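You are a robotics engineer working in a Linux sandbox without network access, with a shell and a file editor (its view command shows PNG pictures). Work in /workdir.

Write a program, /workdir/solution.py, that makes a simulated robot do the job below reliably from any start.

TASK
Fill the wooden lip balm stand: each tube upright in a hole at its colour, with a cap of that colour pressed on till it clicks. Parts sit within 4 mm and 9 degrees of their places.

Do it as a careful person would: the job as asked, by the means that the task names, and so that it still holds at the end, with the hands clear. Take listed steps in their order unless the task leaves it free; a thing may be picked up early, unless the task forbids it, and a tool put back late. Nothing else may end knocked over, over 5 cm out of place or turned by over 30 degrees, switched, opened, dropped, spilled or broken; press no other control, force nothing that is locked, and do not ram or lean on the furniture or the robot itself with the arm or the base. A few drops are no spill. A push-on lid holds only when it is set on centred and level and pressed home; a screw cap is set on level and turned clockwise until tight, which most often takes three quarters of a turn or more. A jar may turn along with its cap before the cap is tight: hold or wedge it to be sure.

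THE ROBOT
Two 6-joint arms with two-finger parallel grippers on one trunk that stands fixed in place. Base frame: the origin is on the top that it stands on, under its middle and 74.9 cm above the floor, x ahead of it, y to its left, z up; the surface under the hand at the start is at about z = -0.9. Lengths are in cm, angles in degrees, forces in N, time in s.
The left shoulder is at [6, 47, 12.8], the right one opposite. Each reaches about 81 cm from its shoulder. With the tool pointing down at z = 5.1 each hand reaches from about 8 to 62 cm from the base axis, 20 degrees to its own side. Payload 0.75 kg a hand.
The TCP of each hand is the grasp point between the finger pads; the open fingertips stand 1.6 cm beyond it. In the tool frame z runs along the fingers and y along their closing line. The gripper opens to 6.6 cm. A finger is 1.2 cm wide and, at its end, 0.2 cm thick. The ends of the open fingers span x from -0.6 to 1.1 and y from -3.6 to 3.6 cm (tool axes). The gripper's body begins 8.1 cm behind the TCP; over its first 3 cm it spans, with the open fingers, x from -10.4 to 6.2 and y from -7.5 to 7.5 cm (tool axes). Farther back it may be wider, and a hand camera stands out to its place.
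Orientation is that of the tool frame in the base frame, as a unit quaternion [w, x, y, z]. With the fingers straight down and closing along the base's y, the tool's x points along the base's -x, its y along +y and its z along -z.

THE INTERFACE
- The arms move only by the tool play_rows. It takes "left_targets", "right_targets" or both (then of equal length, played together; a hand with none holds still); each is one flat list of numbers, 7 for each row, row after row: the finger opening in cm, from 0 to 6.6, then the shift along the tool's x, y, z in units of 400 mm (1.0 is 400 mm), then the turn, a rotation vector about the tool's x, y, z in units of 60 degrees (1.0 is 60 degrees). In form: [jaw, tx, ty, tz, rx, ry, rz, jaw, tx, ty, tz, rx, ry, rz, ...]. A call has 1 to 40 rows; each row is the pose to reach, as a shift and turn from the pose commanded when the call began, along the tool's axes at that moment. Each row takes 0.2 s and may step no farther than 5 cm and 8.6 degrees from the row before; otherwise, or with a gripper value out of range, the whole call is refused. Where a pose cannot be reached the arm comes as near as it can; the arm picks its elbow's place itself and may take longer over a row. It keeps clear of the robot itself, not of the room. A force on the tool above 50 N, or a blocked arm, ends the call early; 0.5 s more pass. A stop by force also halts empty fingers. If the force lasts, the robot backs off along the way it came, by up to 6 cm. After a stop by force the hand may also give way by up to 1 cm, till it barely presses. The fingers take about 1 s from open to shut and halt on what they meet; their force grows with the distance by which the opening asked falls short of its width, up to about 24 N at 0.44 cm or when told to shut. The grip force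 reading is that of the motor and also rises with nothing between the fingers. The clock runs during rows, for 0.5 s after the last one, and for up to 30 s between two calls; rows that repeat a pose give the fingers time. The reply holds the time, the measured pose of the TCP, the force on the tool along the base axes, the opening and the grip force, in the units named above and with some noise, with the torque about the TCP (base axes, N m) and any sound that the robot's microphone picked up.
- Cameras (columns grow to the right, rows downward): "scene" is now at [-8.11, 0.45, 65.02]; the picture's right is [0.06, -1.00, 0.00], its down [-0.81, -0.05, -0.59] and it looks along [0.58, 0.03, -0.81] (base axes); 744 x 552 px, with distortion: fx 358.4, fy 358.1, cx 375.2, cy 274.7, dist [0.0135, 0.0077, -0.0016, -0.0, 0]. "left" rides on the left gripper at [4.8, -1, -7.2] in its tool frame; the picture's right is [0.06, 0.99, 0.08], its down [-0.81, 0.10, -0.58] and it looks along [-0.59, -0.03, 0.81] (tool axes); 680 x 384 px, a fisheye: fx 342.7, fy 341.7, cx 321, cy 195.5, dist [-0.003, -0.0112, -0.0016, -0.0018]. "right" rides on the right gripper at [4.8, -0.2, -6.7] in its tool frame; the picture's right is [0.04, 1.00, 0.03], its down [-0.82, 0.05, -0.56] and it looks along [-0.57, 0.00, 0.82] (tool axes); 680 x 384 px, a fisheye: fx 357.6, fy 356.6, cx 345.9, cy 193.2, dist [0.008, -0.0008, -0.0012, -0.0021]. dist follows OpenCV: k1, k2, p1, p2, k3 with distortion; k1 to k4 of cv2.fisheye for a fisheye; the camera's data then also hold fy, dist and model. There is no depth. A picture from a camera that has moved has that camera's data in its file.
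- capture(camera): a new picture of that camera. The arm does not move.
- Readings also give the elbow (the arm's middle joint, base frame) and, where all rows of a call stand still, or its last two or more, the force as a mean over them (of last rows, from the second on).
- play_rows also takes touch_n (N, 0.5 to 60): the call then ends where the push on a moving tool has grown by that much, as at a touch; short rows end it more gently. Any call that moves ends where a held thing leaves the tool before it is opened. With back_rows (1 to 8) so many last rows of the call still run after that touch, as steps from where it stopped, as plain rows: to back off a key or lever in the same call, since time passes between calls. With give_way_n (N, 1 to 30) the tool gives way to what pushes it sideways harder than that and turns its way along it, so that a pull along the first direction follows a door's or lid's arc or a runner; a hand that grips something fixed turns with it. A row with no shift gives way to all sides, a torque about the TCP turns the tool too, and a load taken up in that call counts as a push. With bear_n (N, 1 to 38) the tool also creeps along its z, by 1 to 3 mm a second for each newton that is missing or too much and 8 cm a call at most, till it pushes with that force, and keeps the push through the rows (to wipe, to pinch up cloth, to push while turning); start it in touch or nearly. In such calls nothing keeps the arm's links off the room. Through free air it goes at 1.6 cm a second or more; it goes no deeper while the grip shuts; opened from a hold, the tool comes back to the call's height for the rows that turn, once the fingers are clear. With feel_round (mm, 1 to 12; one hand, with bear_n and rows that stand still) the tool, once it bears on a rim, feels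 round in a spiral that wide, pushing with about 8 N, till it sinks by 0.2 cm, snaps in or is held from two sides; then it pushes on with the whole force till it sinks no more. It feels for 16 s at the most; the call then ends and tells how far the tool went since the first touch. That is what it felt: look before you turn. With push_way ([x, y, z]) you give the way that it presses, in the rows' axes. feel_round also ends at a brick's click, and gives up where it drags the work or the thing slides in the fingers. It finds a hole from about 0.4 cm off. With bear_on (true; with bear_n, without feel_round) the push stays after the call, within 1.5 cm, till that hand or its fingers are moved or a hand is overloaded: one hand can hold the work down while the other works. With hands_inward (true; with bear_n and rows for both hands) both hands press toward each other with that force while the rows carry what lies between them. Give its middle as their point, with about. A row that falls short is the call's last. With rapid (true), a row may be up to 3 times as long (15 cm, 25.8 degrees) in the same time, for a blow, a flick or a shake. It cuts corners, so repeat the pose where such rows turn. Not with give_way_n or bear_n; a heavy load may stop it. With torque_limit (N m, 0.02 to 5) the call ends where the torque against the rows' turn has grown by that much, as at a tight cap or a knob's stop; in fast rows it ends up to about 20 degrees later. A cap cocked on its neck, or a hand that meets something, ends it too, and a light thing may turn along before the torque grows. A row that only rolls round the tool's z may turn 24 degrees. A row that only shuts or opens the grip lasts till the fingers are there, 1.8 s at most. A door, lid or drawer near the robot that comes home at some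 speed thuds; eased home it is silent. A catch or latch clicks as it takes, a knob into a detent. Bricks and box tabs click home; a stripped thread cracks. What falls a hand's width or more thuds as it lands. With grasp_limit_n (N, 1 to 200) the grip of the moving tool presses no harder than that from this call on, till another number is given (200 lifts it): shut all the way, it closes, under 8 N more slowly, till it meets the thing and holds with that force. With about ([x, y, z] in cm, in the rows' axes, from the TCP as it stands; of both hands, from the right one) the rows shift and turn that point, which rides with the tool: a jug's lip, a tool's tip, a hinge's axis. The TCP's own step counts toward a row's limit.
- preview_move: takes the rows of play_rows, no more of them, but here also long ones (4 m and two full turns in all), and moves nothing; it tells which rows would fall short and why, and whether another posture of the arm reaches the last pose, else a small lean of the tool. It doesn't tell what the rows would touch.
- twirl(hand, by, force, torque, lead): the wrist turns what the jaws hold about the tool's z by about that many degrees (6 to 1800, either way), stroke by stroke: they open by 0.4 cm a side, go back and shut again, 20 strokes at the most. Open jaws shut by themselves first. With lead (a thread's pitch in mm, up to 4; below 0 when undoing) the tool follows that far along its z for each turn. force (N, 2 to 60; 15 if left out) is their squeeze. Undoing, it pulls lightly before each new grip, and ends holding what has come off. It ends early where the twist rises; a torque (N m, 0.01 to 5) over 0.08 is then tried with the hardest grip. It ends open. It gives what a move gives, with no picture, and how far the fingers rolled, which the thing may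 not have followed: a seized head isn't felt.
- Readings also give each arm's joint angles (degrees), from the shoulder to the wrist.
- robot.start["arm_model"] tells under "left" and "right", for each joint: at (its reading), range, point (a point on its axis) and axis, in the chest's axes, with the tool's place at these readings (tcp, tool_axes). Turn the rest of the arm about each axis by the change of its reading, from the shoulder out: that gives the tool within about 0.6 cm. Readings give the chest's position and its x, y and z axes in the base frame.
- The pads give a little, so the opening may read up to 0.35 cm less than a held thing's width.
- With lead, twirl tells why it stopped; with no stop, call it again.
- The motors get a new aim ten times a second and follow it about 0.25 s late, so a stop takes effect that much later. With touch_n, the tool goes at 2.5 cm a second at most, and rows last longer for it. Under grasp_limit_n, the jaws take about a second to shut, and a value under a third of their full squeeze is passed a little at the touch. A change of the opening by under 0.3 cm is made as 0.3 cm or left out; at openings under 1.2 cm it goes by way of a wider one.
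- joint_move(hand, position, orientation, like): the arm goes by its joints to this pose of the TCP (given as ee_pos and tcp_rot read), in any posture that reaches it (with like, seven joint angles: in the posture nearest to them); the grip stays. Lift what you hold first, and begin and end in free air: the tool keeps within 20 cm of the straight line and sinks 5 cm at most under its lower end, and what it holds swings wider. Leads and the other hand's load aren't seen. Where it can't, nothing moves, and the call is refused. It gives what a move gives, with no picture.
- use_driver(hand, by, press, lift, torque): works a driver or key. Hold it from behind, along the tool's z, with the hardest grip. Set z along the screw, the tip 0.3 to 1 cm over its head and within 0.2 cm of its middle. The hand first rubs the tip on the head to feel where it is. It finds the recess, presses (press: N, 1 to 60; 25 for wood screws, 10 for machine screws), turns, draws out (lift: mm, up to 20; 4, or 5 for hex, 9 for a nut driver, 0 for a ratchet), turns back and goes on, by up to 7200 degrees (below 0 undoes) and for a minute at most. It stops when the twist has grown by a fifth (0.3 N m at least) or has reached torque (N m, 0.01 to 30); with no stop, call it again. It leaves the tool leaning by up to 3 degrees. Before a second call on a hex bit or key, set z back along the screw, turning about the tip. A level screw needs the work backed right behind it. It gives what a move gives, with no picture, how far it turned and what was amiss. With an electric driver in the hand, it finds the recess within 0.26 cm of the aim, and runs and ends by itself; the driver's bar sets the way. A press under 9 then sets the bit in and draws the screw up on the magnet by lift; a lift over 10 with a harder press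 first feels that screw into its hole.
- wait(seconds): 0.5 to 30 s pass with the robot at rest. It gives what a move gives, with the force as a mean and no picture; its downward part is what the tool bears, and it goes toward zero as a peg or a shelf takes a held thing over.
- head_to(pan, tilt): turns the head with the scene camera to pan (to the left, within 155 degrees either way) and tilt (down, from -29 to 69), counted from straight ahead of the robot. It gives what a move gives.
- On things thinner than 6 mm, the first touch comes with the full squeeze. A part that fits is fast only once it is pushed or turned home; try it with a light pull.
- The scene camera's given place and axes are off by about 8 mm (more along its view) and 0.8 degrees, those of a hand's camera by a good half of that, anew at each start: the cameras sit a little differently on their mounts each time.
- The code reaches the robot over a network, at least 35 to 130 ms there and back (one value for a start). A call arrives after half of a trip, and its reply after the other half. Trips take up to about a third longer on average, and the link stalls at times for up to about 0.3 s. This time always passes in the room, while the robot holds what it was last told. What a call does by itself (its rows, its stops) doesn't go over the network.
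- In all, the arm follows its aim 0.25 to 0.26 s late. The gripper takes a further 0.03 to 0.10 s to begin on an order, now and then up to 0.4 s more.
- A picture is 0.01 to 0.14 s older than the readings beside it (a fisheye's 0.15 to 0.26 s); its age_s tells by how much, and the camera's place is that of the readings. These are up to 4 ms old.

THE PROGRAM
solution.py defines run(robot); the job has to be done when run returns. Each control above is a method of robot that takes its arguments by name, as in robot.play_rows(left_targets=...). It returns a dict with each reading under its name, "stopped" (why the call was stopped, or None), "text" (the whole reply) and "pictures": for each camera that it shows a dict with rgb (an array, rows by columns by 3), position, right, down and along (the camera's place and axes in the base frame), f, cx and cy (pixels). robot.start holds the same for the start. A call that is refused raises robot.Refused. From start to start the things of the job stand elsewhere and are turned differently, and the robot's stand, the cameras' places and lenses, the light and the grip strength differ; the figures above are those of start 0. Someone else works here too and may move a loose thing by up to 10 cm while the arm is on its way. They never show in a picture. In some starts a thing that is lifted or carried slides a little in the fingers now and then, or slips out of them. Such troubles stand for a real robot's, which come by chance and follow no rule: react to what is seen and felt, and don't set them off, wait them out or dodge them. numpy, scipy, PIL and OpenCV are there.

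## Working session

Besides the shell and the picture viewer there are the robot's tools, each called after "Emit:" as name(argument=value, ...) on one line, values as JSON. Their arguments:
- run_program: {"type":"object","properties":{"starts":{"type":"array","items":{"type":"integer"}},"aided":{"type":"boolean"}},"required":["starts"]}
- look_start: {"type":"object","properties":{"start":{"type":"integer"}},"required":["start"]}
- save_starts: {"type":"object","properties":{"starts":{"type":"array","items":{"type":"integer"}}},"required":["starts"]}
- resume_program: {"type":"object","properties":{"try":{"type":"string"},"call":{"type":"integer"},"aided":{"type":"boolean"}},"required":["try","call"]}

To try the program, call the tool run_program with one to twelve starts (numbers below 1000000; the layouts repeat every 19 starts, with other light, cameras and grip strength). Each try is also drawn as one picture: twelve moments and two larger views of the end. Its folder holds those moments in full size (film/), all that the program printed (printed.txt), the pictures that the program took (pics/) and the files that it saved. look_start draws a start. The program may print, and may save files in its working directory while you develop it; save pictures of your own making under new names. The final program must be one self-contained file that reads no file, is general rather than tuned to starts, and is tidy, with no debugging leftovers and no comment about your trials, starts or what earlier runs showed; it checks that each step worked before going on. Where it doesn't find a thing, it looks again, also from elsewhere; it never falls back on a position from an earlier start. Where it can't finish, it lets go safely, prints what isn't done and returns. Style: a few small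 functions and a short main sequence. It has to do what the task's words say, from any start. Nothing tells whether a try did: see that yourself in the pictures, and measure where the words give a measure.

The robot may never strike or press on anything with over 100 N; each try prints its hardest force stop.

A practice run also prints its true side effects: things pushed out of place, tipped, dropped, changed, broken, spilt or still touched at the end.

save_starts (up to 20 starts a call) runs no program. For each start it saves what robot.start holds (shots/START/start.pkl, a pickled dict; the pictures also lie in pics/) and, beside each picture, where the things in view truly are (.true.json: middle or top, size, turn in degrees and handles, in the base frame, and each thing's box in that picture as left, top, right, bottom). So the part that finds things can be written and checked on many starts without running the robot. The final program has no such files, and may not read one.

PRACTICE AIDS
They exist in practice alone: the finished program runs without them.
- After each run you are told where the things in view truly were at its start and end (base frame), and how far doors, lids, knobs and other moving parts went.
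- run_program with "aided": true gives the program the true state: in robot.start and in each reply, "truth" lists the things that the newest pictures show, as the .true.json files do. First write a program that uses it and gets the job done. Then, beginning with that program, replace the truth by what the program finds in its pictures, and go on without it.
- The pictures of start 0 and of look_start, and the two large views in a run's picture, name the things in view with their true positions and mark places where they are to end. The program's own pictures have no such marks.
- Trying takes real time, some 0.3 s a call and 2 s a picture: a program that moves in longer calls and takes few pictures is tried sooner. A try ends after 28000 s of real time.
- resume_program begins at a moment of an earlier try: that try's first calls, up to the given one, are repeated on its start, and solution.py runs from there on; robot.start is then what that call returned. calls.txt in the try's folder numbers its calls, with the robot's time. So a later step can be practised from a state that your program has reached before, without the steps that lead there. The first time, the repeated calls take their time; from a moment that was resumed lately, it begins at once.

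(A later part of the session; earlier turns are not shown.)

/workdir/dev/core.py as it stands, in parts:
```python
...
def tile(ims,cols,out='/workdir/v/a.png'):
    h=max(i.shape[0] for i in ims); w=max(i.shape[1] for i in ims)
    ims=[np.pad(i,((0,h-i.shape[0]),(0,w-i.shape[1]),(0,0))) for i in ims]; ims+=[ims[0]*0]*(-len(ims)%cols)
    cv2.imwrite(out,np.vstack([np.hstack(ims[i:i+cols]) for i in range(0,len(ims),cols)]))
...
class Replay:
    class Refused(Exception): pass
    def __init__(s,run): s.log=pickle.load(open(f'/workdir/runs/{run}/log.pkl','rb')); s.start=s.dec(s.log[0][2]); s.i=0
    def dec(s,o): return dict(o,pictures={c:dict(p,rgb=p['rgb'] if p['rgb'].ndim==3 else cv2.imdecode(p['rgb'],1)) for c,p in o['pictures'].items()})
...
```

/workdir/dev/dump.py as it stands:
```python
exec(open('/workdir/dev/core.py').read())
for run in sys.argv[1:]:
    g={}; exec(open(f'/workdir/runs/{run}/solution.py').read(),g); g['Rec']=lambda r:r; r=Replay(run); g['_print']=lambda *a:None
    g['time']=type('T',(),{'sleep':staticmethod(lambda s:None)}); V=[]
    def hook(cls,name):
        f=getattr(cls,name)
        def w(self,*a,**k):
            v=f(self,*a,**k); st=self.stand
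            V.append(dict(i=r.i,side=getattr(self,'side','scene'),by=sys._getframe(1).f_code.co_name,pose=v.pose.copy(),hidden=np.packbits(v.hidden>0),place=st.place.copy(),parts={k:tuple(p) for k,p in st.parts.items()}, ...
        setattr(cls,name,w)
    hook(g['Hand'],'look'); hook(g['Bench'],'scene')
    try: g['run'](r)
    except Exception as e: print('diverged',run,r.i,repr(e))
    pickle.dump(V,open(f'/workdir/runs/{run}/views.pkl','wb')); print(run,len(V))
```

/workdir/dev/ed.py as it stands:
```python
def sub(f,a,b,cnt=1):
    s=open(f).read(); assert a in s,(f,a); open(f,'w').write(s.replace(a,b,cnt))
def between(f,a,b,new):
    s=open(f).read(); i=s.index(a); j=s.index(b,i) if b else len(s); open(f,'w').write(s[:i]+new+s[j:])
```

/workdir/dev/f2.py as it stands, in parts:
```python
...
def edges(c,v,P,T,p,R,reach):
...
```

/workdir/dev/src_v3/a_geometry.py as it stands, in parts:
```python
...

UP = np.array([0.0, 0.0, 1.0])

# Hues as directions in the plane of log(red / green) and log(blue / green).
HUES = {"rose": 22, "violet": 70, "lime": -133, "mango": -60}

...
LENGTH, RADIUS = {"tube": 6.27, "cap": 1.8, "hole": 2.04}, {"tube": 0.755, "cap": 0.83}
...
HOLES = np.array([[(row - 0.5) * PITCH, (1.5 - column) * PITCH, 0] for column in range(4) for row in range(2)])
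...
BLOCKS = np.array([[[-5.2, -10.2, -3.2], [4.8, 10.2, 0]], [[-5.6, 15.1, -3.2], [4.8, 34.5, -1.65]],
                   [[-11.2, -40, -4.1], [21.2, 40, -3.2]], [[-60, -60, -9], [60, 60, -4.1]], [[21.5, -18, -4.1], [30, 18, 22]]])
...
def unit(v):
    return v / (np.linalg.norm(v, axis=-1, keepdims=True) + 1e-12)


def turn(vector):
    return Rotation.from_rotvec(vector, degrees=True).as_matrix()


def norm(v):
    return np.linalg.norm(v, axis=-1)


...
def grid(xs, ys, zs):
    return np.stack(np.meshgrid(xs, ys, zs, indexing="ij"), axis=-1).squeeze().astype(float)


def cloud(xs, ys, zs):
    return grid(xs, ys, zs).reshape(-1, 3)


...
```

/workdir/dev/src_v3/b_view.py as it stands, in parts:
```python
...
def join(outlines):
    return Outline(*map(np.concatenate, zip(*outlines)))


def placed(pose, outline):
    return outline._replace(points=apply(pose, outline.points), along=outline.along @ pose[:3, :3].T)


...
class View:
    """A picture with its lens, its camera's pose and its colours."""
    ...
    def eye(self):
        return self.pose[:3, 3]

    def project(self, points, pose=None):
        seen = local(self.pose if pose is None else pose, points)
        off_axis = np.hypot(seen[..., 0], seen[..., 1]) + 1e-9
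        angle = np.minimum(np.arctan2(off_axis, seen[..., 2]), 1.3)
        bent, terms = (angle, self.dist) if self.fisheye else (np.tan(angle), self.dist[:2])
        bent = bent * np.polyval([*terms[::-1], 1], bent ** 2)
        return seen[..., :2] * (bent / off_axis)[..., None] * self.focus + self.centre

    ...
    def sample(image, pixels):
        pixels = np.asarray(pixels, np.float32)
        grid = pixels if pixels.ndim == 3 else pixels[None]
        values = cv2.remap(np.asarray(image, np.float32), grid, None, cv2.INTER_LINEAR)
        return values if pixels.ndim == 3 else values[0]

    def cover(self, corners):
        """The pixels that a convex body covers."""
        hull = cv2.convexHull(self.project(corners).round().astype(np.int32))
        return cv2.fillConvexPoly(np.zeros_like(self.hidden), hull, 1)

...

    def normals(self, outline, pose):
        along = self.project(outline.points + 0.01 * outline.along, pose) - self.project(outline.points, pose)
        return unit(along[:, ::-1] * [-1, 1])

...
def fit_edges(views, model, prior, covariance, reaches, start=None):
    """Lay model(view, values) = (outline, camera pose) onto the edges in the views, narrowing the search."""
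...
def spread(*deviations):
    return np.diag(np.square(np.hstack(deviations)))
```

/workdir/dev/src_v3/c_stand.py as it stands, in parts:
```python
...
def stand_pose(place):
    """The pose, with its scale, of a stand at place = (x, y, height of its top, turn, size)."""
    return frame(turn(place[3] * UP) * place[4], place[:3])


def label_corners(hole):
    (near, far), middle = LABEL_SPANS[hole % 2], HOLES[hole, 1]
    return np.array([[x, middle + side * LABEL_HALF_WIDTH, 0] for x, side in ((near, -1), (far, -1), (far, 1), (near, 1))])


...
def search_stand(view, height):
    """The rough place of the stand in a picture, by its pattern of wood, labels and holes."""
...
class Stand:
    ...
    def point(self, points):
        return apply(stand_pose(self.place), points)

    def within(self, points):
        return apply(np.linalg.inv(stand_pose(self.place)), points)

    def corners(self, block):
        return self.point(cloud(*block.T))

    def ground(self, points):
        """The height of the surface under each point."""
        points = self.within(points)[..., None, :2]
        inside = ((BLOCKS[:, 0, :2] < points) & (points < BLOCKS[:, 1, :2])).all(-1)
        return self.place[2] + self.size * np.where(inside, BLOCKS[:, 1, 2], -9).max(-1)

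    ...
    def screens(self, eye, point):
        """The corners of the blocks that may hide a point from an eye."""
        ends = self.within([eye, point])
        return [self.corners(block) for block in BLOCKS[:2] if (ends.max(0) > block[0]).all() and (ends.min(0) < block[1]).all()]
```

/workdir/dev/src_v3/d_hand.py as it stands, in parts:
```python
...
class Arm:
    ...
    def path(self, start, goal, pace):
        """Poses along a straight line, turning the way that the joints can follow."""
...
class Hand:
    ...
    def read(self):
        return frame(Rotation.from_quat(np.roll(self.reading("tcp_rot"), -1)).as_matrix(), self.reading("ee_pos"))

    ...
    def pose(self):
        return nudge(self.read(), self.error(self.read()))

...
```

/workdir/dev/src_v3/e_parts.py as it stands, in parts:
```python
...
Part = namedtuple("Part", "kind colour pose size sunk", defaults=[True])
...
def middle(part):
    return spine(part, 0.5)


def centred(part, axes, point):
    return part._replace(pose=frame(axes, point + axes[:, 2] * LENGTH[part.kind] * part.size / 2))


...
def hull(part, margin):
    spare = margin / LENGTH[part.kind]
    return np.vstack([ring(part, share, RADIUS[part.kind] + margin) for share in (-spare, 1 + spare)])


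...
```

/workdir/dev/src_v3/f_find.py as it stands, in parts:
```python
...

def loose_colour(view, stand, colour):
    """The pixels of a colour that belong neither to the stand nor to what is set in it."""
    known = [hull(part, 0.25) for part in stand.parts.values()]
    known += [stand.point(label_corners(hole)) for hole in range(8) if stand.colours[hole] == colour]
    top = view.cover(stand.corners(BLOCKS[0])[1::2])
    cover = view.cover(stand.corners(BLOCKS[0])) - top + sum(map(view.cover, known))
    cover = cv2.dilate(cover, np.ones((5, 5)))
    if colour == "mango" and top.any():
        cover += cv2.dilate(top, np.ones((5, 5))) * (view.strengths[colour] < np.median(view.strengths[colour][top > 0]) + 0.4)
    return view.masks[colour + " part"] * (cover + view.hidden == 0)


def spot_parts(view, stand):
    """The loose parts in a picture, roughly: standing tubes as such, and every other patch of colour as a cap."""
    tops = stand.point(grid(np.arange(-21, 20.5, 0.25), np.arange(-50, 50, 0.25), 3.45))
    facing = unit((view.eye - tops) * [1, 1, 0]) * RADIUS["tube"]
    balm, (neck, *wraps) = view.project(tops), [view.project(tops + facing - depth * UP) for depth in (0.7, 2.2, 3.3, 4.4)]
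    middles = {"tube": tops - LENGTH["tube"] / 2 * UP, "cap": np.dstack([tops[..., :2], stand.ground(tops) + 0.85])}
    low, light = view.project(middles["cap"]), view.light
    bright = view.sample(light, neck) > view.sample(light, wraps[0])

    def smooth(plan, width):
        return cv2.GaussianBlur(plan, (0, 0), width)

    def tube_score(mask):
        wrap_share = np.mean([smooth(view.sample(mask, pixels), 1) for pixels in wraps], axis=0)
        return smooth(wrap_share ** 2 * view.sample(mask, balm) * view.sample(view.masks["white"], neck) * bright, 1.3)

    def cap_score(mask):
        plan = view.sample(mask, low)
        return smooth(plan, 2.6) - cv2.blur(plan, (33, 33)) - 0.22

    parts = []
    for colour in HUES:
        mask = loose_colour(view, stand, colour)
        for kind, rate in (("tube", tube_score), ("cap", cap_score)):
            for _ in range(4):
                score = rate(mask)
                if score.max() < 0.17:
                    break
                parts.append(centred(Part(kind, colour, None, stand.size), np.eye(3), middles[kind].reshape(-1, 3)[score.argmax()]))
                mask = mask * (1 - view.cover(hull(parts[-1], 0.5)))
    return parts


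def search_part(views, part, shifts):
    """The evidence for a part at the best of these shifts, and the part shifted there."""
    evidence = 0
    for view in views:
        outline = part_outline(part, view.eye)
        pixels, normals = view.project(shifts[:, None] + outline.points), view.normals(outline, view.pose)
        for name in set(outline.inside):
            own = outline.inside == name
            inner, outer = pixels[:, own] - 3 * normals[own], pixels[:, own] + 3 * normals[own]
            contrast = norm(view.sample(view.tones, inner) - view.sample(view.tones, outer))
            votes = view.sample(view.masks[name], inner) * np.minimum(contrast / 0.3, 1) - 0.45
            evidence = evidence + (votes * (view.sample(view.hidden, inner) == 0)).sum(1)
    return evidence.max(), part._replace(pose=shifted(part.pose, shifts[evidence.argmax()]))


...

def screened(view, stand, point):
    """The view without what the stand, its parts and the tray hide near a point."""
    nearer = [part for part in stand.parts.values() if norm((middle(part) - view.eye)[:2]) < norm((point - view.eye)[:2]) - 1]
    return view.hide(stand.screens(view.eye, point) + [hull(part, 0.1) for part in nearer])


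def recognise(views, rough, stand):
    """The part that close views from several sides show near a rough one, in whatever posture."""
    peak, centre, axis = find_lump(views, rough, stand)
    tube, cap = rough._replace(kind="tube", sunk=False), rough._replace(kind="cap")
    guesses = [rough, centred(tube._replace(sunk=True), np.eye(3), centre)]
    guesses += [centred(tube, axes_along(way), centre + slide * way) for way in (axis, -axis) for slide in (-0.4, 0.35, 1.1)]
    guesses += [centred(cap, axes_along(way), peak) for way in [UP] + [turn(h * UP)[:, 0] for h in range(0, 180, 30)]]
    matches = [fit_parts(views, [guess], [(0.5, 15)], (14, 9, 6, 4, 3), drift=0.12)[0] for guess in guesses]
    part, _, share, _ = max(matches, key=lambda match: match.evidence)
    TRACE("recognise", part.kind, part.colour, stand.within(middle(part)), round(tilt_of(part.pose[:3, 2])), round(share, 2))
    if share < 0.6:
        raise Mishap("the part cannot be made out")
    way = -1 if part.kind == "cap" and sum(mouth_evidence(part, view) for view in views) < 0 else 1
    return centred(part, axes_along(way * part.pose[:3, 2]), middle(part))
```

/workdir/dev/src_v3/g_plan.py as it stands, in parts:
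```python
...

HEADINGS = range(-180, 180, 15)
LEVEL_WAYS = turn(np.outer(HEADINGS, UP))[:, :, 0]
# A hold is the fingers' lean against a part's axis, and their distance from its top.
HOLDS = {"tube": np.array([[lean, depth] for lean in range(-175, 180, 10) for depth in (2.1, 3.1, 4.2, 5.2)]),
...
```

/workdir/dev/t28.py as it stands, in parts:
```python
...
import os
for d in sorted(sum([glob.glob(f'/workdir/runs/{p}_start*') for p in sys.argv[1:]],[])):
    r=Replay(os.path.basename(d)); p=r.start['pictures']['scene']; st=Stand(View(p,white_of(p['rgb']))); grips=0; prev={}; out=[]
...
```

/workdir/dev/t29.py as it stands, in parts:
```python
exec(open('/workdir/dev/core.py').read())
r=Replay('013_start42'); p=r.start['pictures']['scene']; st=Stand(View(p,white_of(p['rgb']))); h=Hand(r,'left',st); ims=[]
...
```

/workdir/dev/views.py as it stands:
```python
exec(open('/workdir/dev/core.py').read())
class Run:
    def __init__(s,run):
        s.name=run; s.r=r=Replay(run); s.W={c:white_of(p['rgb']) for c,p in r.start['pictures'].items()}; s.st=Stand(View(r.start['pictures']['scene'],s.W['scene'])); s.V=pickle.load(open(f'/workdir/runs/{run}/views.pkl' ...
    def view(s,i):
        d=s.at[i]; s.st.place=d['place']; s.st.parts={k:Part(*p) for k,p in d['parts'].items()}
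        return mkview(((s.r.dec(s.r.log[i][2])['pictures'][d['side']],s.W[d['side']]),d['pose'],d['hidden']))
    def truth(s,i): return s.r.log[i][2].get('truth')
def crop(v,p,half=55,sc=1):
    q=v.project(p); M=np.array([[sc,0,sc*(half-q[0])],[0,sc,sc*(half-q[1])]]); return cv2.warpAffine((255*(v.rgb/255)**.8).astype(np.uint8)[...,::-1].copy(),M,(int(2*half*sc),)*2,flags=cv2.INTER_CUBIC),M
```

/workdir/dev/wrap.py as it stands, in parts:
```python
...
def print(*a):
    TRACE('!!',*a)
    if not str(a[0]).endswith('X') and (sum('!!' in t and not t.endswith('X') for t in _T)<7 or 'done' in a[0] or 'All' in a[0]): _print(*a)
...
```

View /workdir/v/a.png

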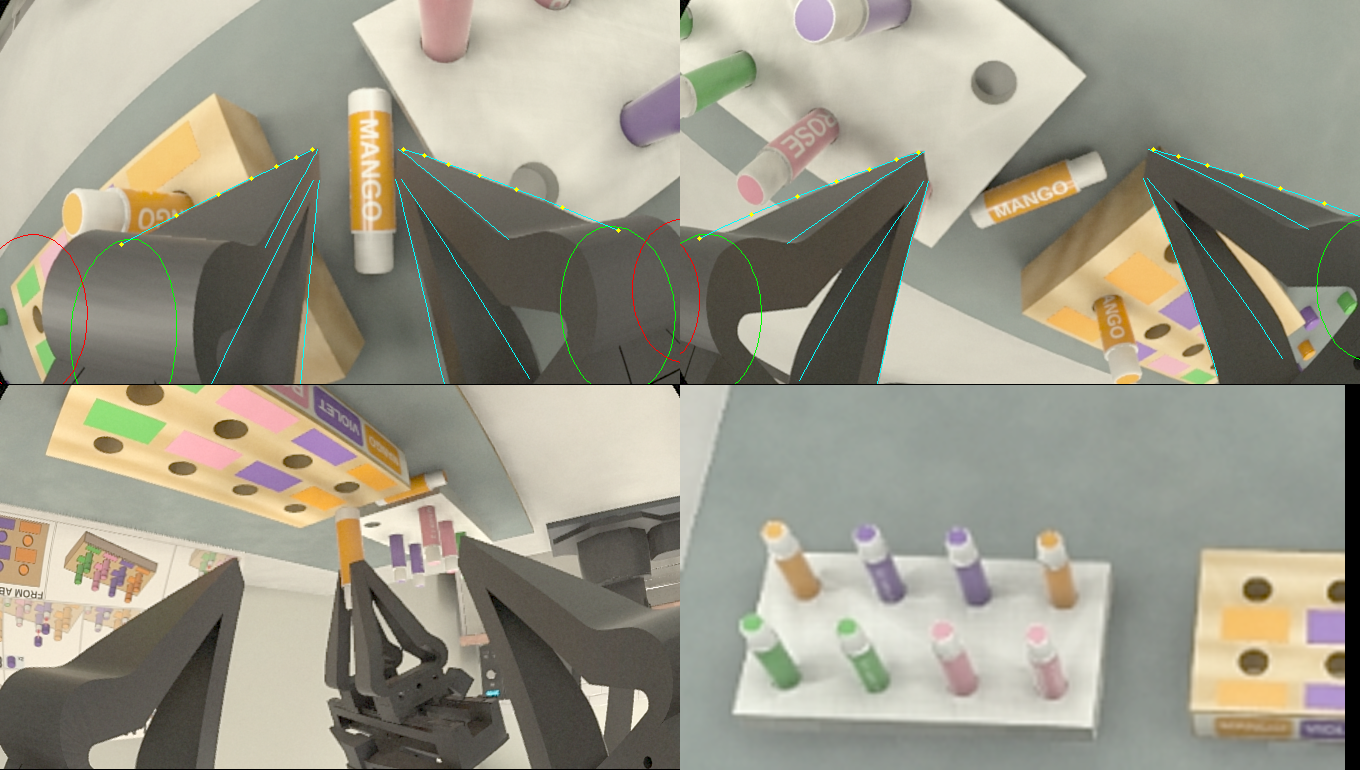

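```bash
cd /workdir; cat /tmp/d1.txt /tmp/d2.txt; pgrep -fa dump.py; ls runs/013_*/views.pkl; cp -r src dev/src_v3 2>/dev/null; grep -n "tiles\|def screens" src/*.py
```

```text
runs/013_start38/views.pkl
runs/013_start41/views.pkl
src/c_stand.py:85:    def screens(self, eye, point):
```

```bash
cd /workdir && cat > /tmp/p1.py <<'E'
exec(open('/workdir/dev/ed.py').read())
between('src/b_view.py','    def cover(self, corners):','    def normals(','''    def cover(self, bodies):
        """The pixels that some small convex bodies cover."""
        mask = np.zeros_like(self.hidden)
        for corners in bodies:
            if unit(corners.mean(0) - self.eye) @ self.pose[:3, 2] > 0.3:
                cv2.fillConvexPoly(mask, cv2.convexHull(self.project(corners).round().astype(np.int32)), 1)
        return mask

    def hide(self, bodies):
        self.hidden = self.hidden + self.cover(bodies)
        return self

''')
between('src/c_stand.py','    def corners(self, block):','    def ground(','''    def tiles(self, block):
        """The corners of a block's pieces, which are so small that a fisheye hardly bends their edges."""
        corners = cloud(range(5), range(10), 0)[:, None] + cloud((0, 1), (0, 1), (0, 1))
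        return self.point(block[0] + corners * np.ptp(block, axis=0) / [5, 10, 1])

''')
between('src/c_stand.py','\n    def screens(',None,'\n\n')
between('src/f_find.py','def screened(','def recognise(','''def screened(view, stand, point):
    """The view without what the stand, its parts and the tray hide near a point."""
    bodies = [*stand.tiles(BLOCKS[0]), *stand.tiles(BLOCKS[1]), *[hull(part, 0.1) for part in stand.parts.values()]]
    nearer = [body for body in bodies if norm((body.mean(0) - view.eye)[:2]) < norm((point - view.eye)[:2]) - 1]
    return view.hide(body for body in nearer if body[:, 2].max() > point[2])


''')
sub('src/f_find.py','''    top = view.cover(stand.corners(BLOCKS[0])[1::2])
    cover = view.cover(stand.corners(BLOCKS[0])) - top + sum(map(view.cover, known))
''','''    top = view.cover(stand.tiles(BLOCKS[0])[:, 1::2])
    cover = view.cover(stand.tiles(BLOCKS[0])) - top + view.cover(known)
''')
sub('src/f_find.py','view.cover(hull(parts[-1], 0.5))','view.cover([hull(parts[-1], 0.5)])')
E
python3 /tmp/p1.py; tail -8 src/c_stand.py
cat > dev/t30.py <<'E'
exec(open('/workdir/dev/views.py').read())
# strength of labels, wood, caps, wraps
for run in sys.argv[1:]:
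    R=Run(run); S={}
    for d in R.V[::3]:
        if d['by'] not in('sightings','look_around','calibrate'): continue
        v=R.view(d['i']); st=R.st; cam='scene' if d['side']=='scene' else 'hand'
        allp=v.cover([hull(p,.3) for p in st.parts.values()])+v.hidden
        for c in HUES:
            m=v.cover([st.point(.6*label_corners(h)+.4*label_corners(h).mean(0)) for h in range(8) if st.colours[h]==c])*(allp==0)*v.masks[c]>0
            if m.sum()<15: continue
            s0,l0=np.median(v.strengths[c][m]),np.median(v.light[m])
            S.setdefault((cam,c,'label'),[]).append([s0,*np.percentile(v.strengths[c][m],[5,50,95])-s0,*np.percentile(v.light[m],[5,50,95])-l0])
            for k in ('tube','cap'):
                m=v.cover([hull(p,-.2) for p in st.parts.values() if p.colour==c and p.kind==k])*(v.hidden==0)*v.masks[c+' part']>0
                if m.sum()>15: S.setdefault((cam,c,k),[]).append([s0,*np.percentile(v.strengths[c][m],[15,50,85])-s0,*np.percentile(v.light[m],[15,50,85])-l0])
    for k in sorted(S): print(run,k,len(S[k]),np.median(S[k],0))
E
python3 dev/t30.py 013_start38 013_start41
```

```text
        return self.place[2] + self.size * np.where(inside, BLOCKS[:, 1, 2], -9).max(-1)

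    def distances(self, points):
        """How far each point is from each block."""
        beyond = abs(self.within(points)[..., None, :] - BLOCKS.mean(1)) - np.ptp(BLOCKS, axis=1) / 2
        return norm(beyond.clip(0)) + beyond.max(-1).clip(None, 0)


013_start38 ('hand', 'lime', 'cap') 51 [ 0.99 -0.06  0.05  0.09 -0.55 -0.37  0.04]
013_start38 ('hand', 'lime', 'label') 83 [ 1.   -0.06  0.    0.04 -0.15  0.    0.04]
013_start38 ('hand', 'lime', 'tube') 71 [ 0.99 -0.36  0.02  0.16 -0.67 -0.52 -0.28]
013_start38 ('hand', 'mango', 'cap') 44 [ 0.9  -0.06  0.15  0.39 -0.48 -0.08  0.04]
013_start38 ('hand', 'mango', 'label') 104 [ 0.91 -0.04  0.    0.04 -0.04  0.    0.03]
013_start38 ('hand', 'mango', 'tube') 89 [ 0.9  -0.44  0.19  0.86 -0.65 -0.46 -0.15]
013_start38 ('hand', 'rose', 'cap') 84 [ 0.59 -0.1  -0.03  0.05 -0.54 -0.43  0.02]
013_start38 ('hand', 'rose', 'label') 109 [ 0.58 -0.02  0.    0.01 -0.09  0.    0.06]
013_start38 ('hand', 'rose', 'tube') 102 [ 0.58 -0.14  0.    0.05 -0.69 -0.51 -0.32]
013_start38 ('hand', 'violet', 'cap') 64 [ 0.7  -0.1   0.    0.05 -0.6  -0.39  0.09]
013_start38 ('hand', 'violet', 'label') 107 [ 0.71 -0.03  0.    0.03 -0.09  0.    0.05]
013_start38 ('hand', 'violet', 'tube') 96 [ 0.7  -0.23 -0.04  0.08 -0.8  -0.59  0.01]
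013_start38 ('scene', 'lime', 'label') 6 [ 1.06 -0.25  0.    0.1  -0.04  0.    0.02]
013_start38 ('scene', 'lime', 'tube') 2 [ 0.91 -0.52 -0.29  0.07 -0.55 -0.19  0.01]
013_start38 ('scene', 'mango', 'cap') 5 [ 0.76  0.1   0.19  0.39 -0.21 -0.1   0.04]
013_start38 ('scene', 'mango', 'label') 13 [ 0.76 -0.18  0.    0.12 -0.07  0.    0.03]
013_start38 ('scene', 'mango', 'tube') 8 [ 0.75 -0.23  0.11  0.48 -0.42 -0.24 -0.05]
013_start38 ('scene', 'rose', 'label') 2 [ 0.55 -0.07 -0.    0.03 -0.02  0.    0.04]
013_start38 ('scene', 'violet', 'label') 3 [ 0.73 -0.18  0.    0.05 -0.09  0.    0.04]
013_start41 ('hand', 'lime', 'cap') 47 [ 0.91 -0.01  0.08  0.15 -0.58 -0.35  0.09]
013_start41 ('hand', 'lime', 'label') 78 [ 0.96 -0.04  0.    0.07 -0.06  0.    0.05]
013_start41 ('hand', 'lime', 'tube') 62 [ 0.94 -0.41  0.04  0.2  -0.76 -0.56 -0.01]
013_start41 ('hand', 'mango', 'cap') 39 [ 0.84 -0.19  0.    0.31 -0.45 -0.3   0.  ]
013_start41 ('hand', 'mango', 'label') 82 [ 0.84 -0.07  0.    0.04 -0.01  0.    0.  ]
013_start41 ('hand', 'mango', 'tube') 61 [ 0.87 -0.44 -0.06  0.33 -0.54 -0.38 -0.18]
013_start41 ('hand', 'rose', 'cap') 44 [ 0.53 -0.05  0.03  0.09 -0.38 -0.21  0.01]
013_start41 ('hand', 'rose', 'label') 84 [ 0.51 -0.05  0.    0.03 -0.08  0.    0.03]
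013_start41 ('hand', 'rose', 'tube') 78 [ 0.52 -0.04  0.08  0.17 -0.56 -0.39 -0.2 ]
013_start41 ('hand', 'violet', 'cap') 54 [ 0.69 -0.08  0.02  0.06 -0.63 -0.44  0.07]
013_start41 ('hand', 'violet', 'label') 80 [ 0.69 -0.03  0.    0.02 -0.08  0.    0.05]
013_start41 ('hand', 'violet', 'tube') 71 [ 0.69 -0.21 -0.01  0.07 -0.75 -0.59 -0.29]
013_start41 ('scene', 'lime', 'cap') 2 [ 0.74  0.3   0.37  0.49 -0.41 -0.08  0.08]
013_start41 ('scene', 'lime', 'label') 7 [ 1.   -0.32  0.    0.12 -0.04  0.    0.02]
013_start41 ('scene', 'lime', 'tube') 3 [ 0.74 -0.28  0.19  0.41 -0.45 -0.22  0.02]
013_start41 ('scene', 'mango', 'label') 5 [ 0.98 -0.18  0.    0.13 -0.02  0.    0.01]
013_start41 ('scene', 'rose', 'cap') 16 [ 0.47 -0.06  0.02  0.15 -0.36 -0.17  0.  ]
013_start41 ('scene', 'rose', 'label') 23 [ 0.47 -0.1   0.    0.05 -0.16  0.    0.03]
013_start41 ('scene', 'rose', 'tube') 22 [ 0.47 -0.05  0.05  0.16 -0.43 -0.32 -0.07]
013_start41 ('scene', 'violet', 'cap') 15 [ 0.68 -0.08  0.06  0.12 -0.44 -0.12  0.09]
013_start41 ('scene', 'violet', 'label') 23 [ 0.68 -0.17  0.    0.07 -0.19  0.    0.07]
013_start41 ('scene', 'violet', 'tube') 21 [ 0.68 -0.28  0.01  0.1  -0.62 -0.33  0.03]
```

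```bash
cd /workdir && cat /tmp/d1.txt /tmp/d2.txt; python3 - <<'E'
exec(open('/workdir/dev/views.py').read())
R=Run('013_start38')
d=[d for d in R.V if d['side']=='scene'][-1]
for t in R.truth(d['i']): print({k:v for k,v in t.items() if k!='box'}) if 'cap' in t['name'] and abs(t.get('middle',[0,0,0])[2]-7)>1.5 or 'balm' not in t['name'] else 0
print([(d['i'],d['side'][0],d['by'][:4]) for d in R.V[-14:]], R.st.place)
E
```

```text
{'name': 'balm cap', 'centre': [30.8, 6.0, 7.1], 'size': [1.7, 1.7, 1.8], 'yaw': 41.0, 'tilt': 0, 'foot_top_z': [6.1, 8.0]}
{'name': 'balm cap', 'centre': [35.3, 6.6, 7.1], 'size': [1.7, 1.7, 1.8], 'yaw': -175.0, 'tilt': 0, 'foot_top_z': [6.1, 8.0]}
{'name': 'balm cap', 'centre': [31.3, 1.5, 7.1], 'size': [1.7, 1.7, 1.8], 'yaw': 155.0, 'tilt': 0, 'foot_top_z': [6.1, 8.0]}
{'name': 'balm cap', 'centre': [32.4, -1.2, 4.2], 'size': [1.7, 1.7, 1.8], 'yaw': 56.0, 'tilt': 180, 'foot_top_z': [3.2, 5.1]}
{'name': 'balm cap', 'centre': [31.8, -3.0, 7.1], 'size': [1.7, 1.7, 1.8], 'yaw': 147.0, 'tilt': 0, 'foot_top_z': [6.1, 8.0]}
{'name': 'balm cap', 'centre': [36.3, -2.6, 7.1], 'size': [1.7, 1.7, 1.8], 'yaw': -9.0, 'tilt': 0, 'foot_top_z': [6.1, 8.0]}
{'name': 'balm cap', 'centre': [34.1, -1.5, 4.2], 'size': [1.7, 1.7, 1.8], 'yaw': -71.0, 'tilt': 0, 'foot_top_z': [3.2, 5.1]}
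{'name': 'balm cap', 'centre': [32.3, -7.7, 7.1], 'size': [1.7, 1.7, 1.8], 'yaw': -19.0, 'tilt': 0, 'foot_top_z': [6.1, 8.0]}
[(2200, 'r', 'pick'), (2203, 's', 'sigh'), (2205, 'l', 'sigh'), (2208, 'r', 'sigh'), (2211, 'l', 'sigh'), (2214, 'r', 'sigh'), (2217, 'l', 'sigh'), (2220, 'r', 'sigh'), (2223, 'l', 'sigh'), (2226, 'r', 'sigh'), (2229, 'r', 'look'), (2231, 'r', 'look'), (2233, 'r', 'look'), (2235, 'r', 'pick')] [32.67 -1.34  3.5   6.38  1.  ]
```

```bash
cd /workdir && cat >> dev/views.py <<'E'
def strays(R):
    """scene views with the true loose parts (my frame), using the seated tubes for the offset"""
    off=None; out=[]
    for d in R.V[::-1]:
        if d['side']!='scene': continue
        T=[t for t in R.truth(d['i']) if 'balm' in t['name'] and t['name'].split()[-1] in('tube','cap')]; C=np.array([t['centre'] for t in T]); K=np.array([t['name'].split()[-1] for t in T])
        P=[Part(*p) for p in d['parts'].values()]; tubes=[middle(p) for p in P if p.kind=='tube']
        if tubes: D=cdist(tubes,C)+99*(K!='tube'); off=np.median(tubes-C[D.argmin(1)],0)
        free=[dict(t,kind=k,p=c+off) for t,c,k in zip(T,C,K) if not any(p.kind==k and norm(middle(p)-c-off)<1 for p in P)]
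        out.append((d,free))
    return out[::-1]
E
cat > dev/t31.py <<'E'
exec(open('/workdir/dev/views.py').read())
ims=[]
for run in sys.argv[1:]:
    R=Run(run); seen=[]
    for d,free in strays(R):
        k=R.V.index(d) if 0 else [x['i'] for x in R.V].index(d['i']); group=[d]
        while k+1<len(R.V) and R.V[k+1]['by']=='sightings' and R.V[k+1]['side']!='scene': k+=1; group.append(R.V[k])
        if len(group)<9: continue
        R.view(d['i']); st=R.st
        on=[t for t in free if abs(st.within(t['p'])[0])<8 and abs(st.within(t['p'])[1])<12 and not any(norm(t['p']-s)<.5 for s in seen)]
        if not on: continue
        V=[R.view(g['i']) for g in group]; S=[spot_parts(v,st) for v in V]
        for t in on:
            seen.append(t['p']); print(run,d['i'],t['kind'],t['tilt'],st.within(t['p']),[''.join(p.colour[0] for p in s if norm(middle(p)-t['p'])<(2 if t['kind']=='cap' else 3)) for s in S])
            ims+=[crop(v,t['p'],20 if j==0 else 60,3.6 if j==0 else 1.2)[0] for j,v in enumerate(V)]
        print('    false',[[(p.colour[0],*st.within(middle(p)).round().astype(int).tolist()) for p in s if min(norm(middle(p)-t['p']) for t in free)>3.2] for s in S])
tile(ims,9)
E
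cat /tmp/d1.txt /tmp/d2.txt; python3 dev/t31.py $(ls runs/013*/views.pkl | cut -d/ -f2)
```

```text
013_start38 650 tube 90 [ 1.77 -0.68  0.83] ['', '', '', '', '', '', '', '', 'm']
013_start38 650 cap 0 [  7.49 -11.58  -2.27] ['r', 'r', 'r', 'r', 'r', 'r', 'r', 'r', '']
    false [[], [], [], [], [], [], [], [], []]
013_start38 1012 cap 180 [-1.35 -0.53  1.02] ['', '', '', '', '', '', '', '', '']
    false [[], [], [], [], [], [], [], [], []]
013_start38 1585 cap 0 [ 0.2  -1.    1.02] ['', '', '', '', '', 'm', '', 'm', 'm']
    false [[], [], [], [], [], [], [], [], []]
013_start41 1445 cap 0 [ 0.59 -2.97  0.92] ['', '', '', '', '', '', '', '', '']
    false [[], [('m', -10, -43, -3)], [], [], [], [], [], [], []]
013_start41 1668 cap 0 [-0.58  5.68  0.92] ['', '', '', '', '', '', '', '', 'm']
    false [[], [], [], [], [], [], [], [], []]
```

View /workdir/v/a.png

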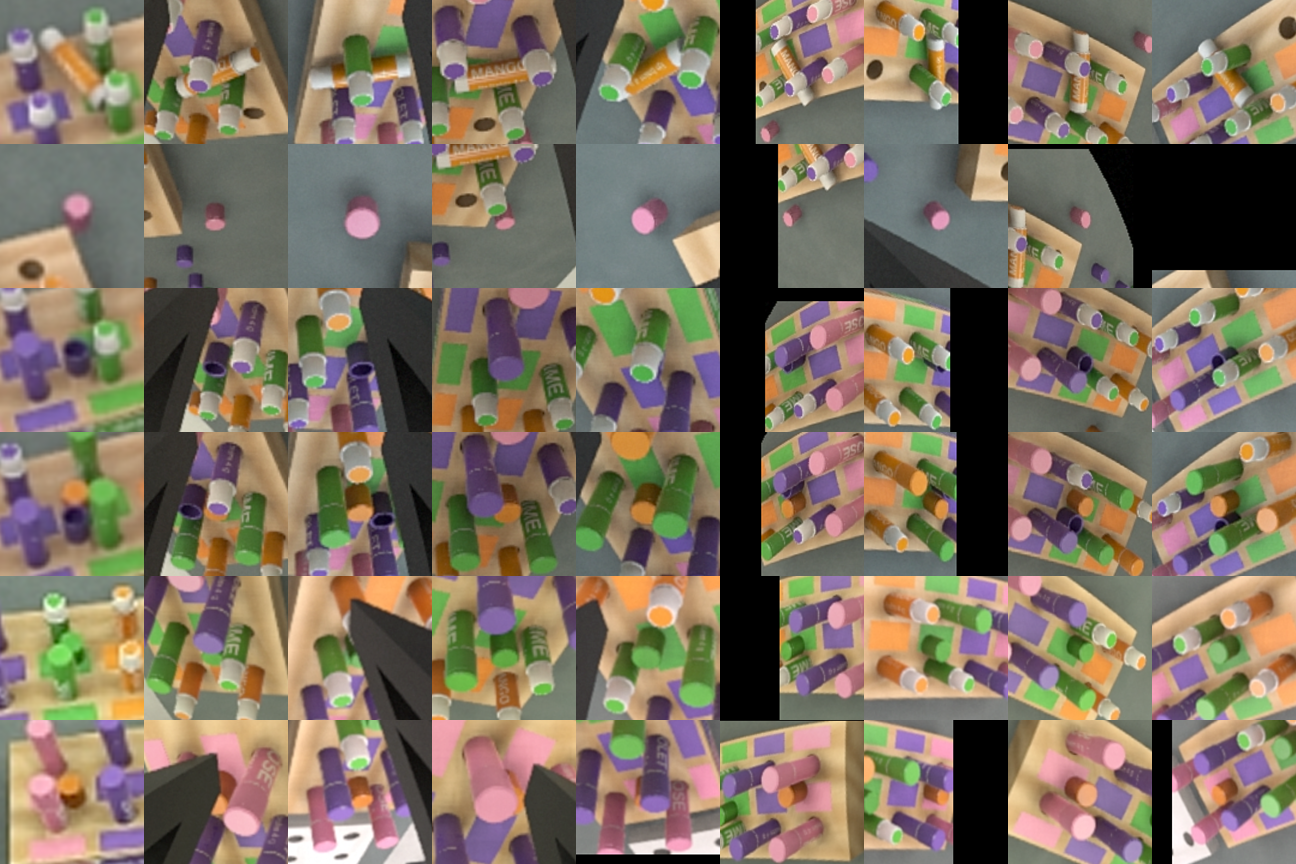

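```bash
cd /workdir && cat > /tmp/p2.py <<'E'
exec(open('/workdir/dev/ed.py').read())
between('src/f_find.py','def loose_colour(','def search_part(','''def loose_colour(view, stand, colour):
    """The pixels of a colour that belong neither to the stand nor to what is set in it."""
    tiles, strength = stand.tiles(BLOCKS[0]), view.strengths[colour]
    top = view.cover(tiles[:, 1::2])
    labels = view.cover(stand.point(label_corners(hole)) for hole in range(8) if stand.colours[hole] == colour)
    known = view.cover(tiles) - top + view.cover(hull(part, 0.15) for part in stand.parts.values())
    known = cv2.dilate(known, None) + view.hidden

    def usual(values, area):
        values = values[(area > 0) & (known == 0)]
        return np.median(values) if values.size else 0

    # A part's flanks are darker than its label, and mango is stronger than wood.
    known += cv2.dilate(labels, None, iterations=2) * (view.light > usual(view.light, labels) - 0.3)
    if colour == "mango":
        known += top * (strength < usual(strength, top) + 0.25) + view.cover(stand.point(HOLES[:, None] + LEVEL_WAYS))
    return view.masks[colour + " part"] * (known == 0)


def spot_parts(views, stand):
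    """The loose parts in some pictures, roughly: standing tubes as such, and every other patch of colour as a cap."""
    tops = stand.point(grid(np.arange(-21, 20.5, 0.25), np.arange(-50, 50, 0.25), 3.45))
    middles = {"tube": tops - LENGTH["tube"] / 2 * UP, "cap": np.dstack([tops[..., :2], stand.ground(tops) + 0.85])}
    first, lows = views[0], [view.project(middles["cap"]) for view in views]
    facing = unit((first.eye - tops) * [1, 1, 0]) * RADIUS["tube"]
    balm, (neck, *wraps) = first.project(tops), [first.project(tops + facing - depth * UP) for depth in (0.7, 2.2, 3.3, 4.4)]
    necks = View.sample(first.masks["white"], neck) * (View.sample(first.light, neck) > View.sample(first.light, wraps[0]))

    def smooth(plan, width):
        return cv2.GaussianBlur(plan, (0, 0), width)

    def tube_score(masks):
        wrap_share = np.mean([smooth(View.sample(masks[0], pixels), 1) for pixels in wraps], axis=0)
        return smooth(wrap_share ** 2 * View.sample(masks[0], balm) * necks, 1.3)

    def cap_score(masks):
        plan = sum(map(View.sample, masks, lows))
        return smooth(plan, 2.6) - cv2.blur(plan, (33, 33)) - 0.22

    parts = []
    for colour in HUES:
        masks = [loose_colour(view, stand, colour) for view in views]
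        for kind, rate in (("tube", tube_score), ("cap", cap_score)):
            for _ in range(5):
                score = rate(masks)
                if score.max() < 0.17:
                    break
                parts.append(centred(Part(kind, colour, None, stand.size), np.eye(3), middles[kind].reshape(-1, 3)[score.argmax()]))
                TRACE("spot", parts[-1], score.max())
                masks = [mask * (1 - view.cover([hull(parts[-1], 0.5)])) for mask, view in zip(masks, views)]
    return parts


''')
sub('src/g_plan.py','''HEADINGS = range(-180, 180, 15)
LEVEL_WAYS = turn(np.outer(HEADINGS, UP))[:, :, 0]
''','')
sub('src/a_geometry.py','''UP = np.array([0.0, 0.0, 1.0])
''','''UP = np.array([0.0, 0.0, 1.0])
HEADINGS = range(-180, 180, 15)
LEVEL_WAYS = np.array([[np.cos(heading), np.sin(heading), 0] for heading in np.radians(HEADINGS)])
''')
E
python3 /tmp/p2.py
cat > dev/t31.py <<'E'
exec(open('/workdir/dev/views.py').read())
S=[]
def TRACE(*a):
    if a[0]=='spot': S.append(a[1:])
ims=[]
for run in sys.argv[1:]:
    R=Run(run); seen=[]
    for d,free in strays(R):
        k=[x['i'] for x in R.V].index(d['i']); group=[d]
        while k+1<len(R.V) and R.V[k+1]['by'] in('sightings','search') and R.V[k+1]['side']!='scene': k+=1; group.append(R.V[k])
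        if len(group)<7: continue
        R.view(d['i']); st=R.st
        on=[t for t in free if abs(st.within(t['p'])[0])<6 and abs(st.within(t['p'])[1])<15 and not any(norm(t['p']-s)<.5 for s in seen)]
        if not on: continue
        V=[R.view(g['i']) for g in group]; seen+=[t['p'] for t in on]
        for W in (V[:1],V):
            S.clear(); spot_parts(W,st)
            print(run,d['i'],len(W),[(t['kind'],[(p.colour[0],round(float(s),2),round(float(norm(middle(p)-t['p'])),1)) for p,s in S if norm(middle(p)-t['p'])<(1.5 if t['kind']=='cap' else 3)]) for t in on])
            F=[(p.colour[0],*st.within(middle(p)).round().astype(int).tolist(),round(float(s),2)) for p,s in S if min(norm(middle(p)-t['p']) for t in free)>3.2]
            if F: print('    false',F)
E
cat /tmp/d1.txt /tmp/d2.txt; python3 dev/t31.py $(ls runs/013*/views.pkl | cut -d/ -f2)
```

```text
013_start38 650 1 [(np.str_('tube'), [])]
    false [('m', 6, -1, -2, 0.17)]
013_start38 650 9 [(np.str_('tube'), [('r', 0.33, 2.2), ('l', 1.05, 2.7), ('m', 2.34, 1.7), ('m', 0.27, 1.2)])]
013_start38 1012 1 [(np.str_('cap'), [('v', 0.27, 0.2)])]
013_start38 1012 9 [(np.str_('cap'), [('r', 0.28, 1.4), ('v', 0.69, 0.5)])]
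    false [('r', -5, 3, 1, 0.18)]
013_start38 1585 1 [(np.str_('cap'), [('v', 0.31, 1.4)])]
013_start38 1585 9 [(np.str_('cap'), [('r', 0.54, 1.3), ('v', 0.58, 1.4), ('m', 3.07, 0.3)])]
    false [('r', -5, 0, 1, 0.19)]
013_start41 784 1 [(np.str_('tube'), [('m', 0.33, 0.3)])]
013_start41 784 7 [(np.str_('tube'), [('m', 1.83, 0.3)])]
    false [('r', -4, 3, 1, 0.19)]
013_start41 1445 1 [(np.str_('cap'), [])]
013_start41 1445 9 [(np.str_('cap'), [('l', 1.96, 0.4)])]
    false [('r', -5, 3, 1, 0.3)]
013_start41 1668 1 [(np.str_('cap'), [])]
013_start41 1668 9 [(np.str_('cap'), [('r', 0.28, 1.1), ('m', 1.73, 0.2)])]
    false [('r', -5, 3, 1, 0.28)]
```

```bash
cd /workdir && cat > dev/t32.py <<'E'
exec(open('/workdir/dev/core.py').read())
import os
names=set()
for d in sorted(sum([glob.glob(f'/workdir/runs/{p}_start*') for p in sys.argv[1:]],[])):
    log=pickle.load(open(d+'/log.pkl','rb')); prev=None; out=[]; path=[]
    for i,(n,kw,o) in enumerate(log):
        for s in ('left','right'):
            if s+'_ee_pos' in o: path.append(o[s+'_ee_pos'])
        if 'scene' not in o['pictures'] or 'truth' not in o: continue
        names|={t['name'] for t in o['truth']}; T=[t for t in o['truth'] if 'centre' in t]; C=np.array([t['centre'] for t in T])
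        if prev is not None:
            for t in prev:
                if norm(C-t['centre']).min()>1 and norm(np.array(path)-t['centre']).min()>4.5:
                    new=[u for u in T if u['name']==t['name'] and min(norm(np.subtract(u['centre'],w['centre'])) for w in prev)>1]
                    if new: out.append((i,t['name'][-4:],t['centre'],[u['centre'] for u in new]))
        prev=T; path=path[-2:]
    print(os.path.basename(d),*out[:4])
print(names)
E
python3 dev/t32.py 011 012 013 | cut -c1-420; cat /tmp/d1.txt /tmp/d2.txt; grep -il "someone\|moved by" runs/*/calls.txt runs/*/printed.txt | head
```

```text
011_start1 (362, ' cap', [33.7, -17.1, 0.9], [[18.8, -20.6, 0.0], [37.7, -16.0, 0.9]]) (410, 'tube', [28.4, 8.7, 1.7], [[28.6, 13.8, 2.5], [29.2, 7.5, 0.8]])
011_start19 (258, 'tube', [27.6, 11.4, 0.8], [[26.4, 12.6, 0.7]])
011_start2 (76, 'tube', [29.8, 1.8, 4.2], [[31.5, -3.6, 4.2]])
011_start3 (394, ' cap', [28.6, -19.9, 1.2], [[12.3, -35.5, 0.3]])
011_start6 (323, ' cap', [25.7, -25.3, 2.0], [[26.8, -25.2, 1.6]]) (391, 'tube', [26.8, 4.6, 7.4], [[26.9, -0.4, 4.9]]) (461, 'tube', [26.9, -0.4, 4.9], [[25.3, 0.3, 4.9]])Traceback (most recent call last):
  File "/workdir/dev/t32.py", line 13, in <module>
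    if norm(C-t['centre']).min()>1 and norm(np.array(path)-t['centre']).min()>4.5:
            ~^~~~~~~~~~~~
ValueError: operands could not be broadcast together with shapes (0,) (3,) 
```

```bash
cd /workdir && sed -i "s/        if prev is not None:/        if not T: continue\n        if prev is not None:/" dev/t32.py && python3 dev/t32.py 012 013 | cut -c1-300; cat /tmp/d1.txt /tmp/d2.txt
```

```text
012_start0 (356, ' cap', [34.4, -25.7, 0.9], [[35.1, 7.0, 7.1], [32.3, -18.4, 0.9]])
012_start20 (575, ' cap', [37.9, -20.5, 1.0], [[34.3, -7.2, 7.1], [32.0, -21.6, 1.0]])
012_start21 (294, 'tube', [-47.7, -13.4, -73.8], [[28.6, -6.2, 4.5]]) (396, ' cap', [31.9, -32.7, 1.2], [[39.0, -38.0, 1.2]])
012_start22
012_start23
012_start24
013_start25 (1014, ' cap', [29.3, -31.0, 1.7], [[28.9, 5.1, 8.1], [37.0, -32.3, 1.7]])
013_start26 (436, ' cap', [32.4, -32.3, 1.2], [[25.4, -34.4, 1.2]]) (1400, ' cap', [30.5, -1.6, 8.5], [[32.0, -3.8, 4.6], [30.8, -5.9, 7.6]])
013_start38
013_start39
013_start40
013_start41 (280, ' cap', [22.2, -20.9, 1.3], [[26.8, -26.2, 1.3]])
013_start42 (911, ' cap', [36.0, -20.3, 0.9], [[31.7, -27.0, 0.9]])
013_start43
013_start44
013_start45
{'mango balm tube', 'violet balm tube', 'lime balm tube', 'balm cap', 'lip balm work board', 'rose balm tube'}
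```

```bash
cd /workdir && cat > dev/t33.py <<'E'
exec(open('/workdir/dev/views.py').read())
for run in sys.argv[1:]:
    R=Run(run); out=[]; b0=None; p=R.r.start['pictures']['scene']; p0=R.st.place.copy()
    for d in [d for d in R.V if d['side']=='scene'][::3]:
        v=R.view(d['i']); st=R.st; v.hide(hull(p,.3) for p in st.parts.values())
        f=fit_edges([v],lambda _,place:(placed(stand_pose(place),st.outline),v.pose),st.place,spread(1,1,.001,3,1e-4),(5,3,2))
        b=[t for t in R.truth(d['i']) if 'board' in t['name']][0]; b=np.r_[b['centre'][:2],b['yaw']]; b0=b if b0 is None else b0
        print(run,d['i'],len(st.parts),(f.values-st.place)[[0,1,3]],b-b0,f.matched.sum(),f.matched.size,(search_stand(v,st.place[2])-st.place)[[0,1,3]])
E
ls runs/013*/views.pkl; python3 dev/t33.py 013_start41 013_start44
```

```text
runs/013_start38/views.pkl
runs/013_start41/views.pkl
runs/013_start43/views.pkl
runs/013_start44/views.pklTraceback (most recent call last):
  File "/workdir/dev/t33.py", line 7, in <module>
    b=[t for t in R.truth(d['i']) if 'board' in t['name']][0]; b=np.r_[b['centre'][:2],b['yaw']]; b0=b if b0 is None else b0
      ~~~~~~~~~~~~~~~~~~~~~~~~~~~~~~~~~~~~~~~~~~~~~~~~~~~~^^^
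IndexError: list index out of range
```

```bash
cd /workdir && sed -i "/^        b=\[t for/d; s/,b-b0,/,/" dev/t33.py && python3 dev/t33.py 013_start41 013_start44 013_start43 | cut -c5-
```

```text
start41 22 0 [-0.   -0.    0.04] 262 368 [0.14 0.15 1.17]
start41 82 1 [-0.01 -0.06  0.19] 241 368 [ 0.14 -0.1   1.17]
start41 231 3 [-0.02 -0.02  0.15] 201 368 [0.14 0.15 1.17]
start41 289 3 [-0.02 -0.03  0.16] 199 368 [ 0.14 -0.1   1.17]
start41 493 4 [-0.01 -0.04  0.03] 187 368 [0.14 0.15 1.17]
start41 672 6 [-0.   -0.07  0.17] 144 368 [ 0.14 -0.1   1.17]
start41 784 7 [-0.05 -0.07 -0.07] 102 368 [ 0.14 -0.1   1.17]
start41 1112 9 [-0.1   0.02 -0.64] 95 368 [0.14 0.15 1.17]
start41 1302 11 [-0.08  0.02 -0.58] 97 368 [0.14 0.15 1.17]
start41 1445 13 [-0.09  0.02 -0.56] 95 368 [0.14 0.15 1.17]
start41 1526 13 [-0.08  0.02 -0.59] 95 368 [0.14 0.15 1.17]
start41 1617 13 [-0.09  0.02 -0.65] 88 368 [0.14 0.15 1.17]
start41 1738 14 [-0.11  0.01 -0.75] 87 368 [0.14 0.15 1.17]
start41 1839 14 [-0.11  0.02 -0.58] 88 368 [0.14 0.15 1.17]
start41 1920 14 [-0.12  0.02 -0.65] 88 368 [0.14 0.15 1.17]
start41 2009 14 [-0.13  0.01 -0.65] 87 368 [0.14 0.15 1.17]
start41 2174 15 [-0.09  0.02 -0.63] 95 368 [0.14 0.15 1.17]
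start44 22 0 [-0.    0.    0.02] 305 368 [ 0.34 -0.11 -2.84]
start44 60 0 [-0.01 -0.    0.02] 306 368 [ 0.09 -0.11  0.16]
start44 241 2 [-0.03  0.    0.21] 249 368 [ 0.34 -0.11 -2.84]
start44 377 4 [-0.04 -0.    0.27] 207 368 [ 0.34 -0.11 -2.84]
start44 504 5 [-0.06  0.    0.33] 178 368 [ 0.34 -0.11 -2.84]
start44 676 7 [-0.07  0.    0.47] 124 368 [ 0.34 -0.11 -2.84]
start44 913 8 [-0.07  0.01  0.55] 106 368 [ 0.34 -0.11 -2.84]
start44 1054 9 [-0.09  0.01  0.67] 105 368 [ 0.34 -0.11 -2.84]
start44 1135 9 [-0.1   0.    0.61] 102 368 [ 0.34 -0.11 -2.84]
start44 1356 11 [-0.1   0.    0.74] 106 368 [ 0.34 -0.11 -2.84]
start44 1510 12 [-0.12 -0.    0.78] 103 368 [ 0.34 -0.36 -2.84]
start44 1675 12 [-0.11  0.    0.75] 105 368 [ 0.34 -0.36 -2.84]
start44 1913 14 [-0.1   0.    0.75] 107 368 [ 0.09 -0.11 -2.84]
start44 1994 14 [-0.1   0.    0.72] 106 368 [ 0.09 -0.11 -2.84]
start44 2130 15 [-0.09  0.    0.67] 106 368 [ 0.09 -0.11 -2.84]
start44 2211 15 [-0.1   0.01  0.72] 105 368 [ 0.09 -0.11 -2.84]
start43 22 0 [-0.01  0.   -0.01] 280 368 [-0.02  0.14  0.97]
start43 57 0 [-0.    0.   -0.01] 283 368 [-0.02  0.14  0.97]
start43 298 3 [ 0.01 -0.02 -0.08] 206 368 [0.23 0.14 0.97]
start43 434 4 [ 0.   -0.03 -0.05] 178 368 [0.23 0.14 0.97]
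start43 591 6 [0.06 0.14 0.16] 142 368 [0.23 0.14 0.97]
start43 660 7 [ 0.02  0.15 -0.11] 104 368 [0.23 0.39 0.97]
start43 744 7 [0.02 0.16 0.08] 104 368 [0.23 0.39 0.97]
start43 843 7 [ 0.02  0.15 -0.02] 102 368 [0.23 0.39 0.97]
start43 942 7 [ 0.02  0.15 -0.05] 103 368 [0.23 0.39 0.97]
start43 1038 7 [ 0.01  0.15 -0.03] 104 368 [0.23 0.39 0.97]
start43 1194 8 [ 0.01  0.15 -0.08] 103 368 [0.23 0.39 0.97]
start43 1347 10 [ 0.03  0.14 -0.11] 100 368 [0.23 0.14 0.97]
start43 1434 10 [ 0.03  0.14 -0.15] 101 368 [0.23 0.14 0.97]
start43 1576 11 [ 0.03  0.13 -0.23] 100 368 [0.23 0.14 0.97]
start43 1634 11 [ 0.02  0.14 -0.13] 101 368 [0.23 0.14 0.97]
start43 1829 12 [-0.    0.13 -0.38] 92 368 [0.23 0.14 0.97]
start43 1935 12 [-0.02  0.14 -0.23] 94 368 [0.23 0.14 0.97]
start43 2078 13 [ 0.02  0.14 -0.04] 99 368 [0.23 0.14 0.97]
```

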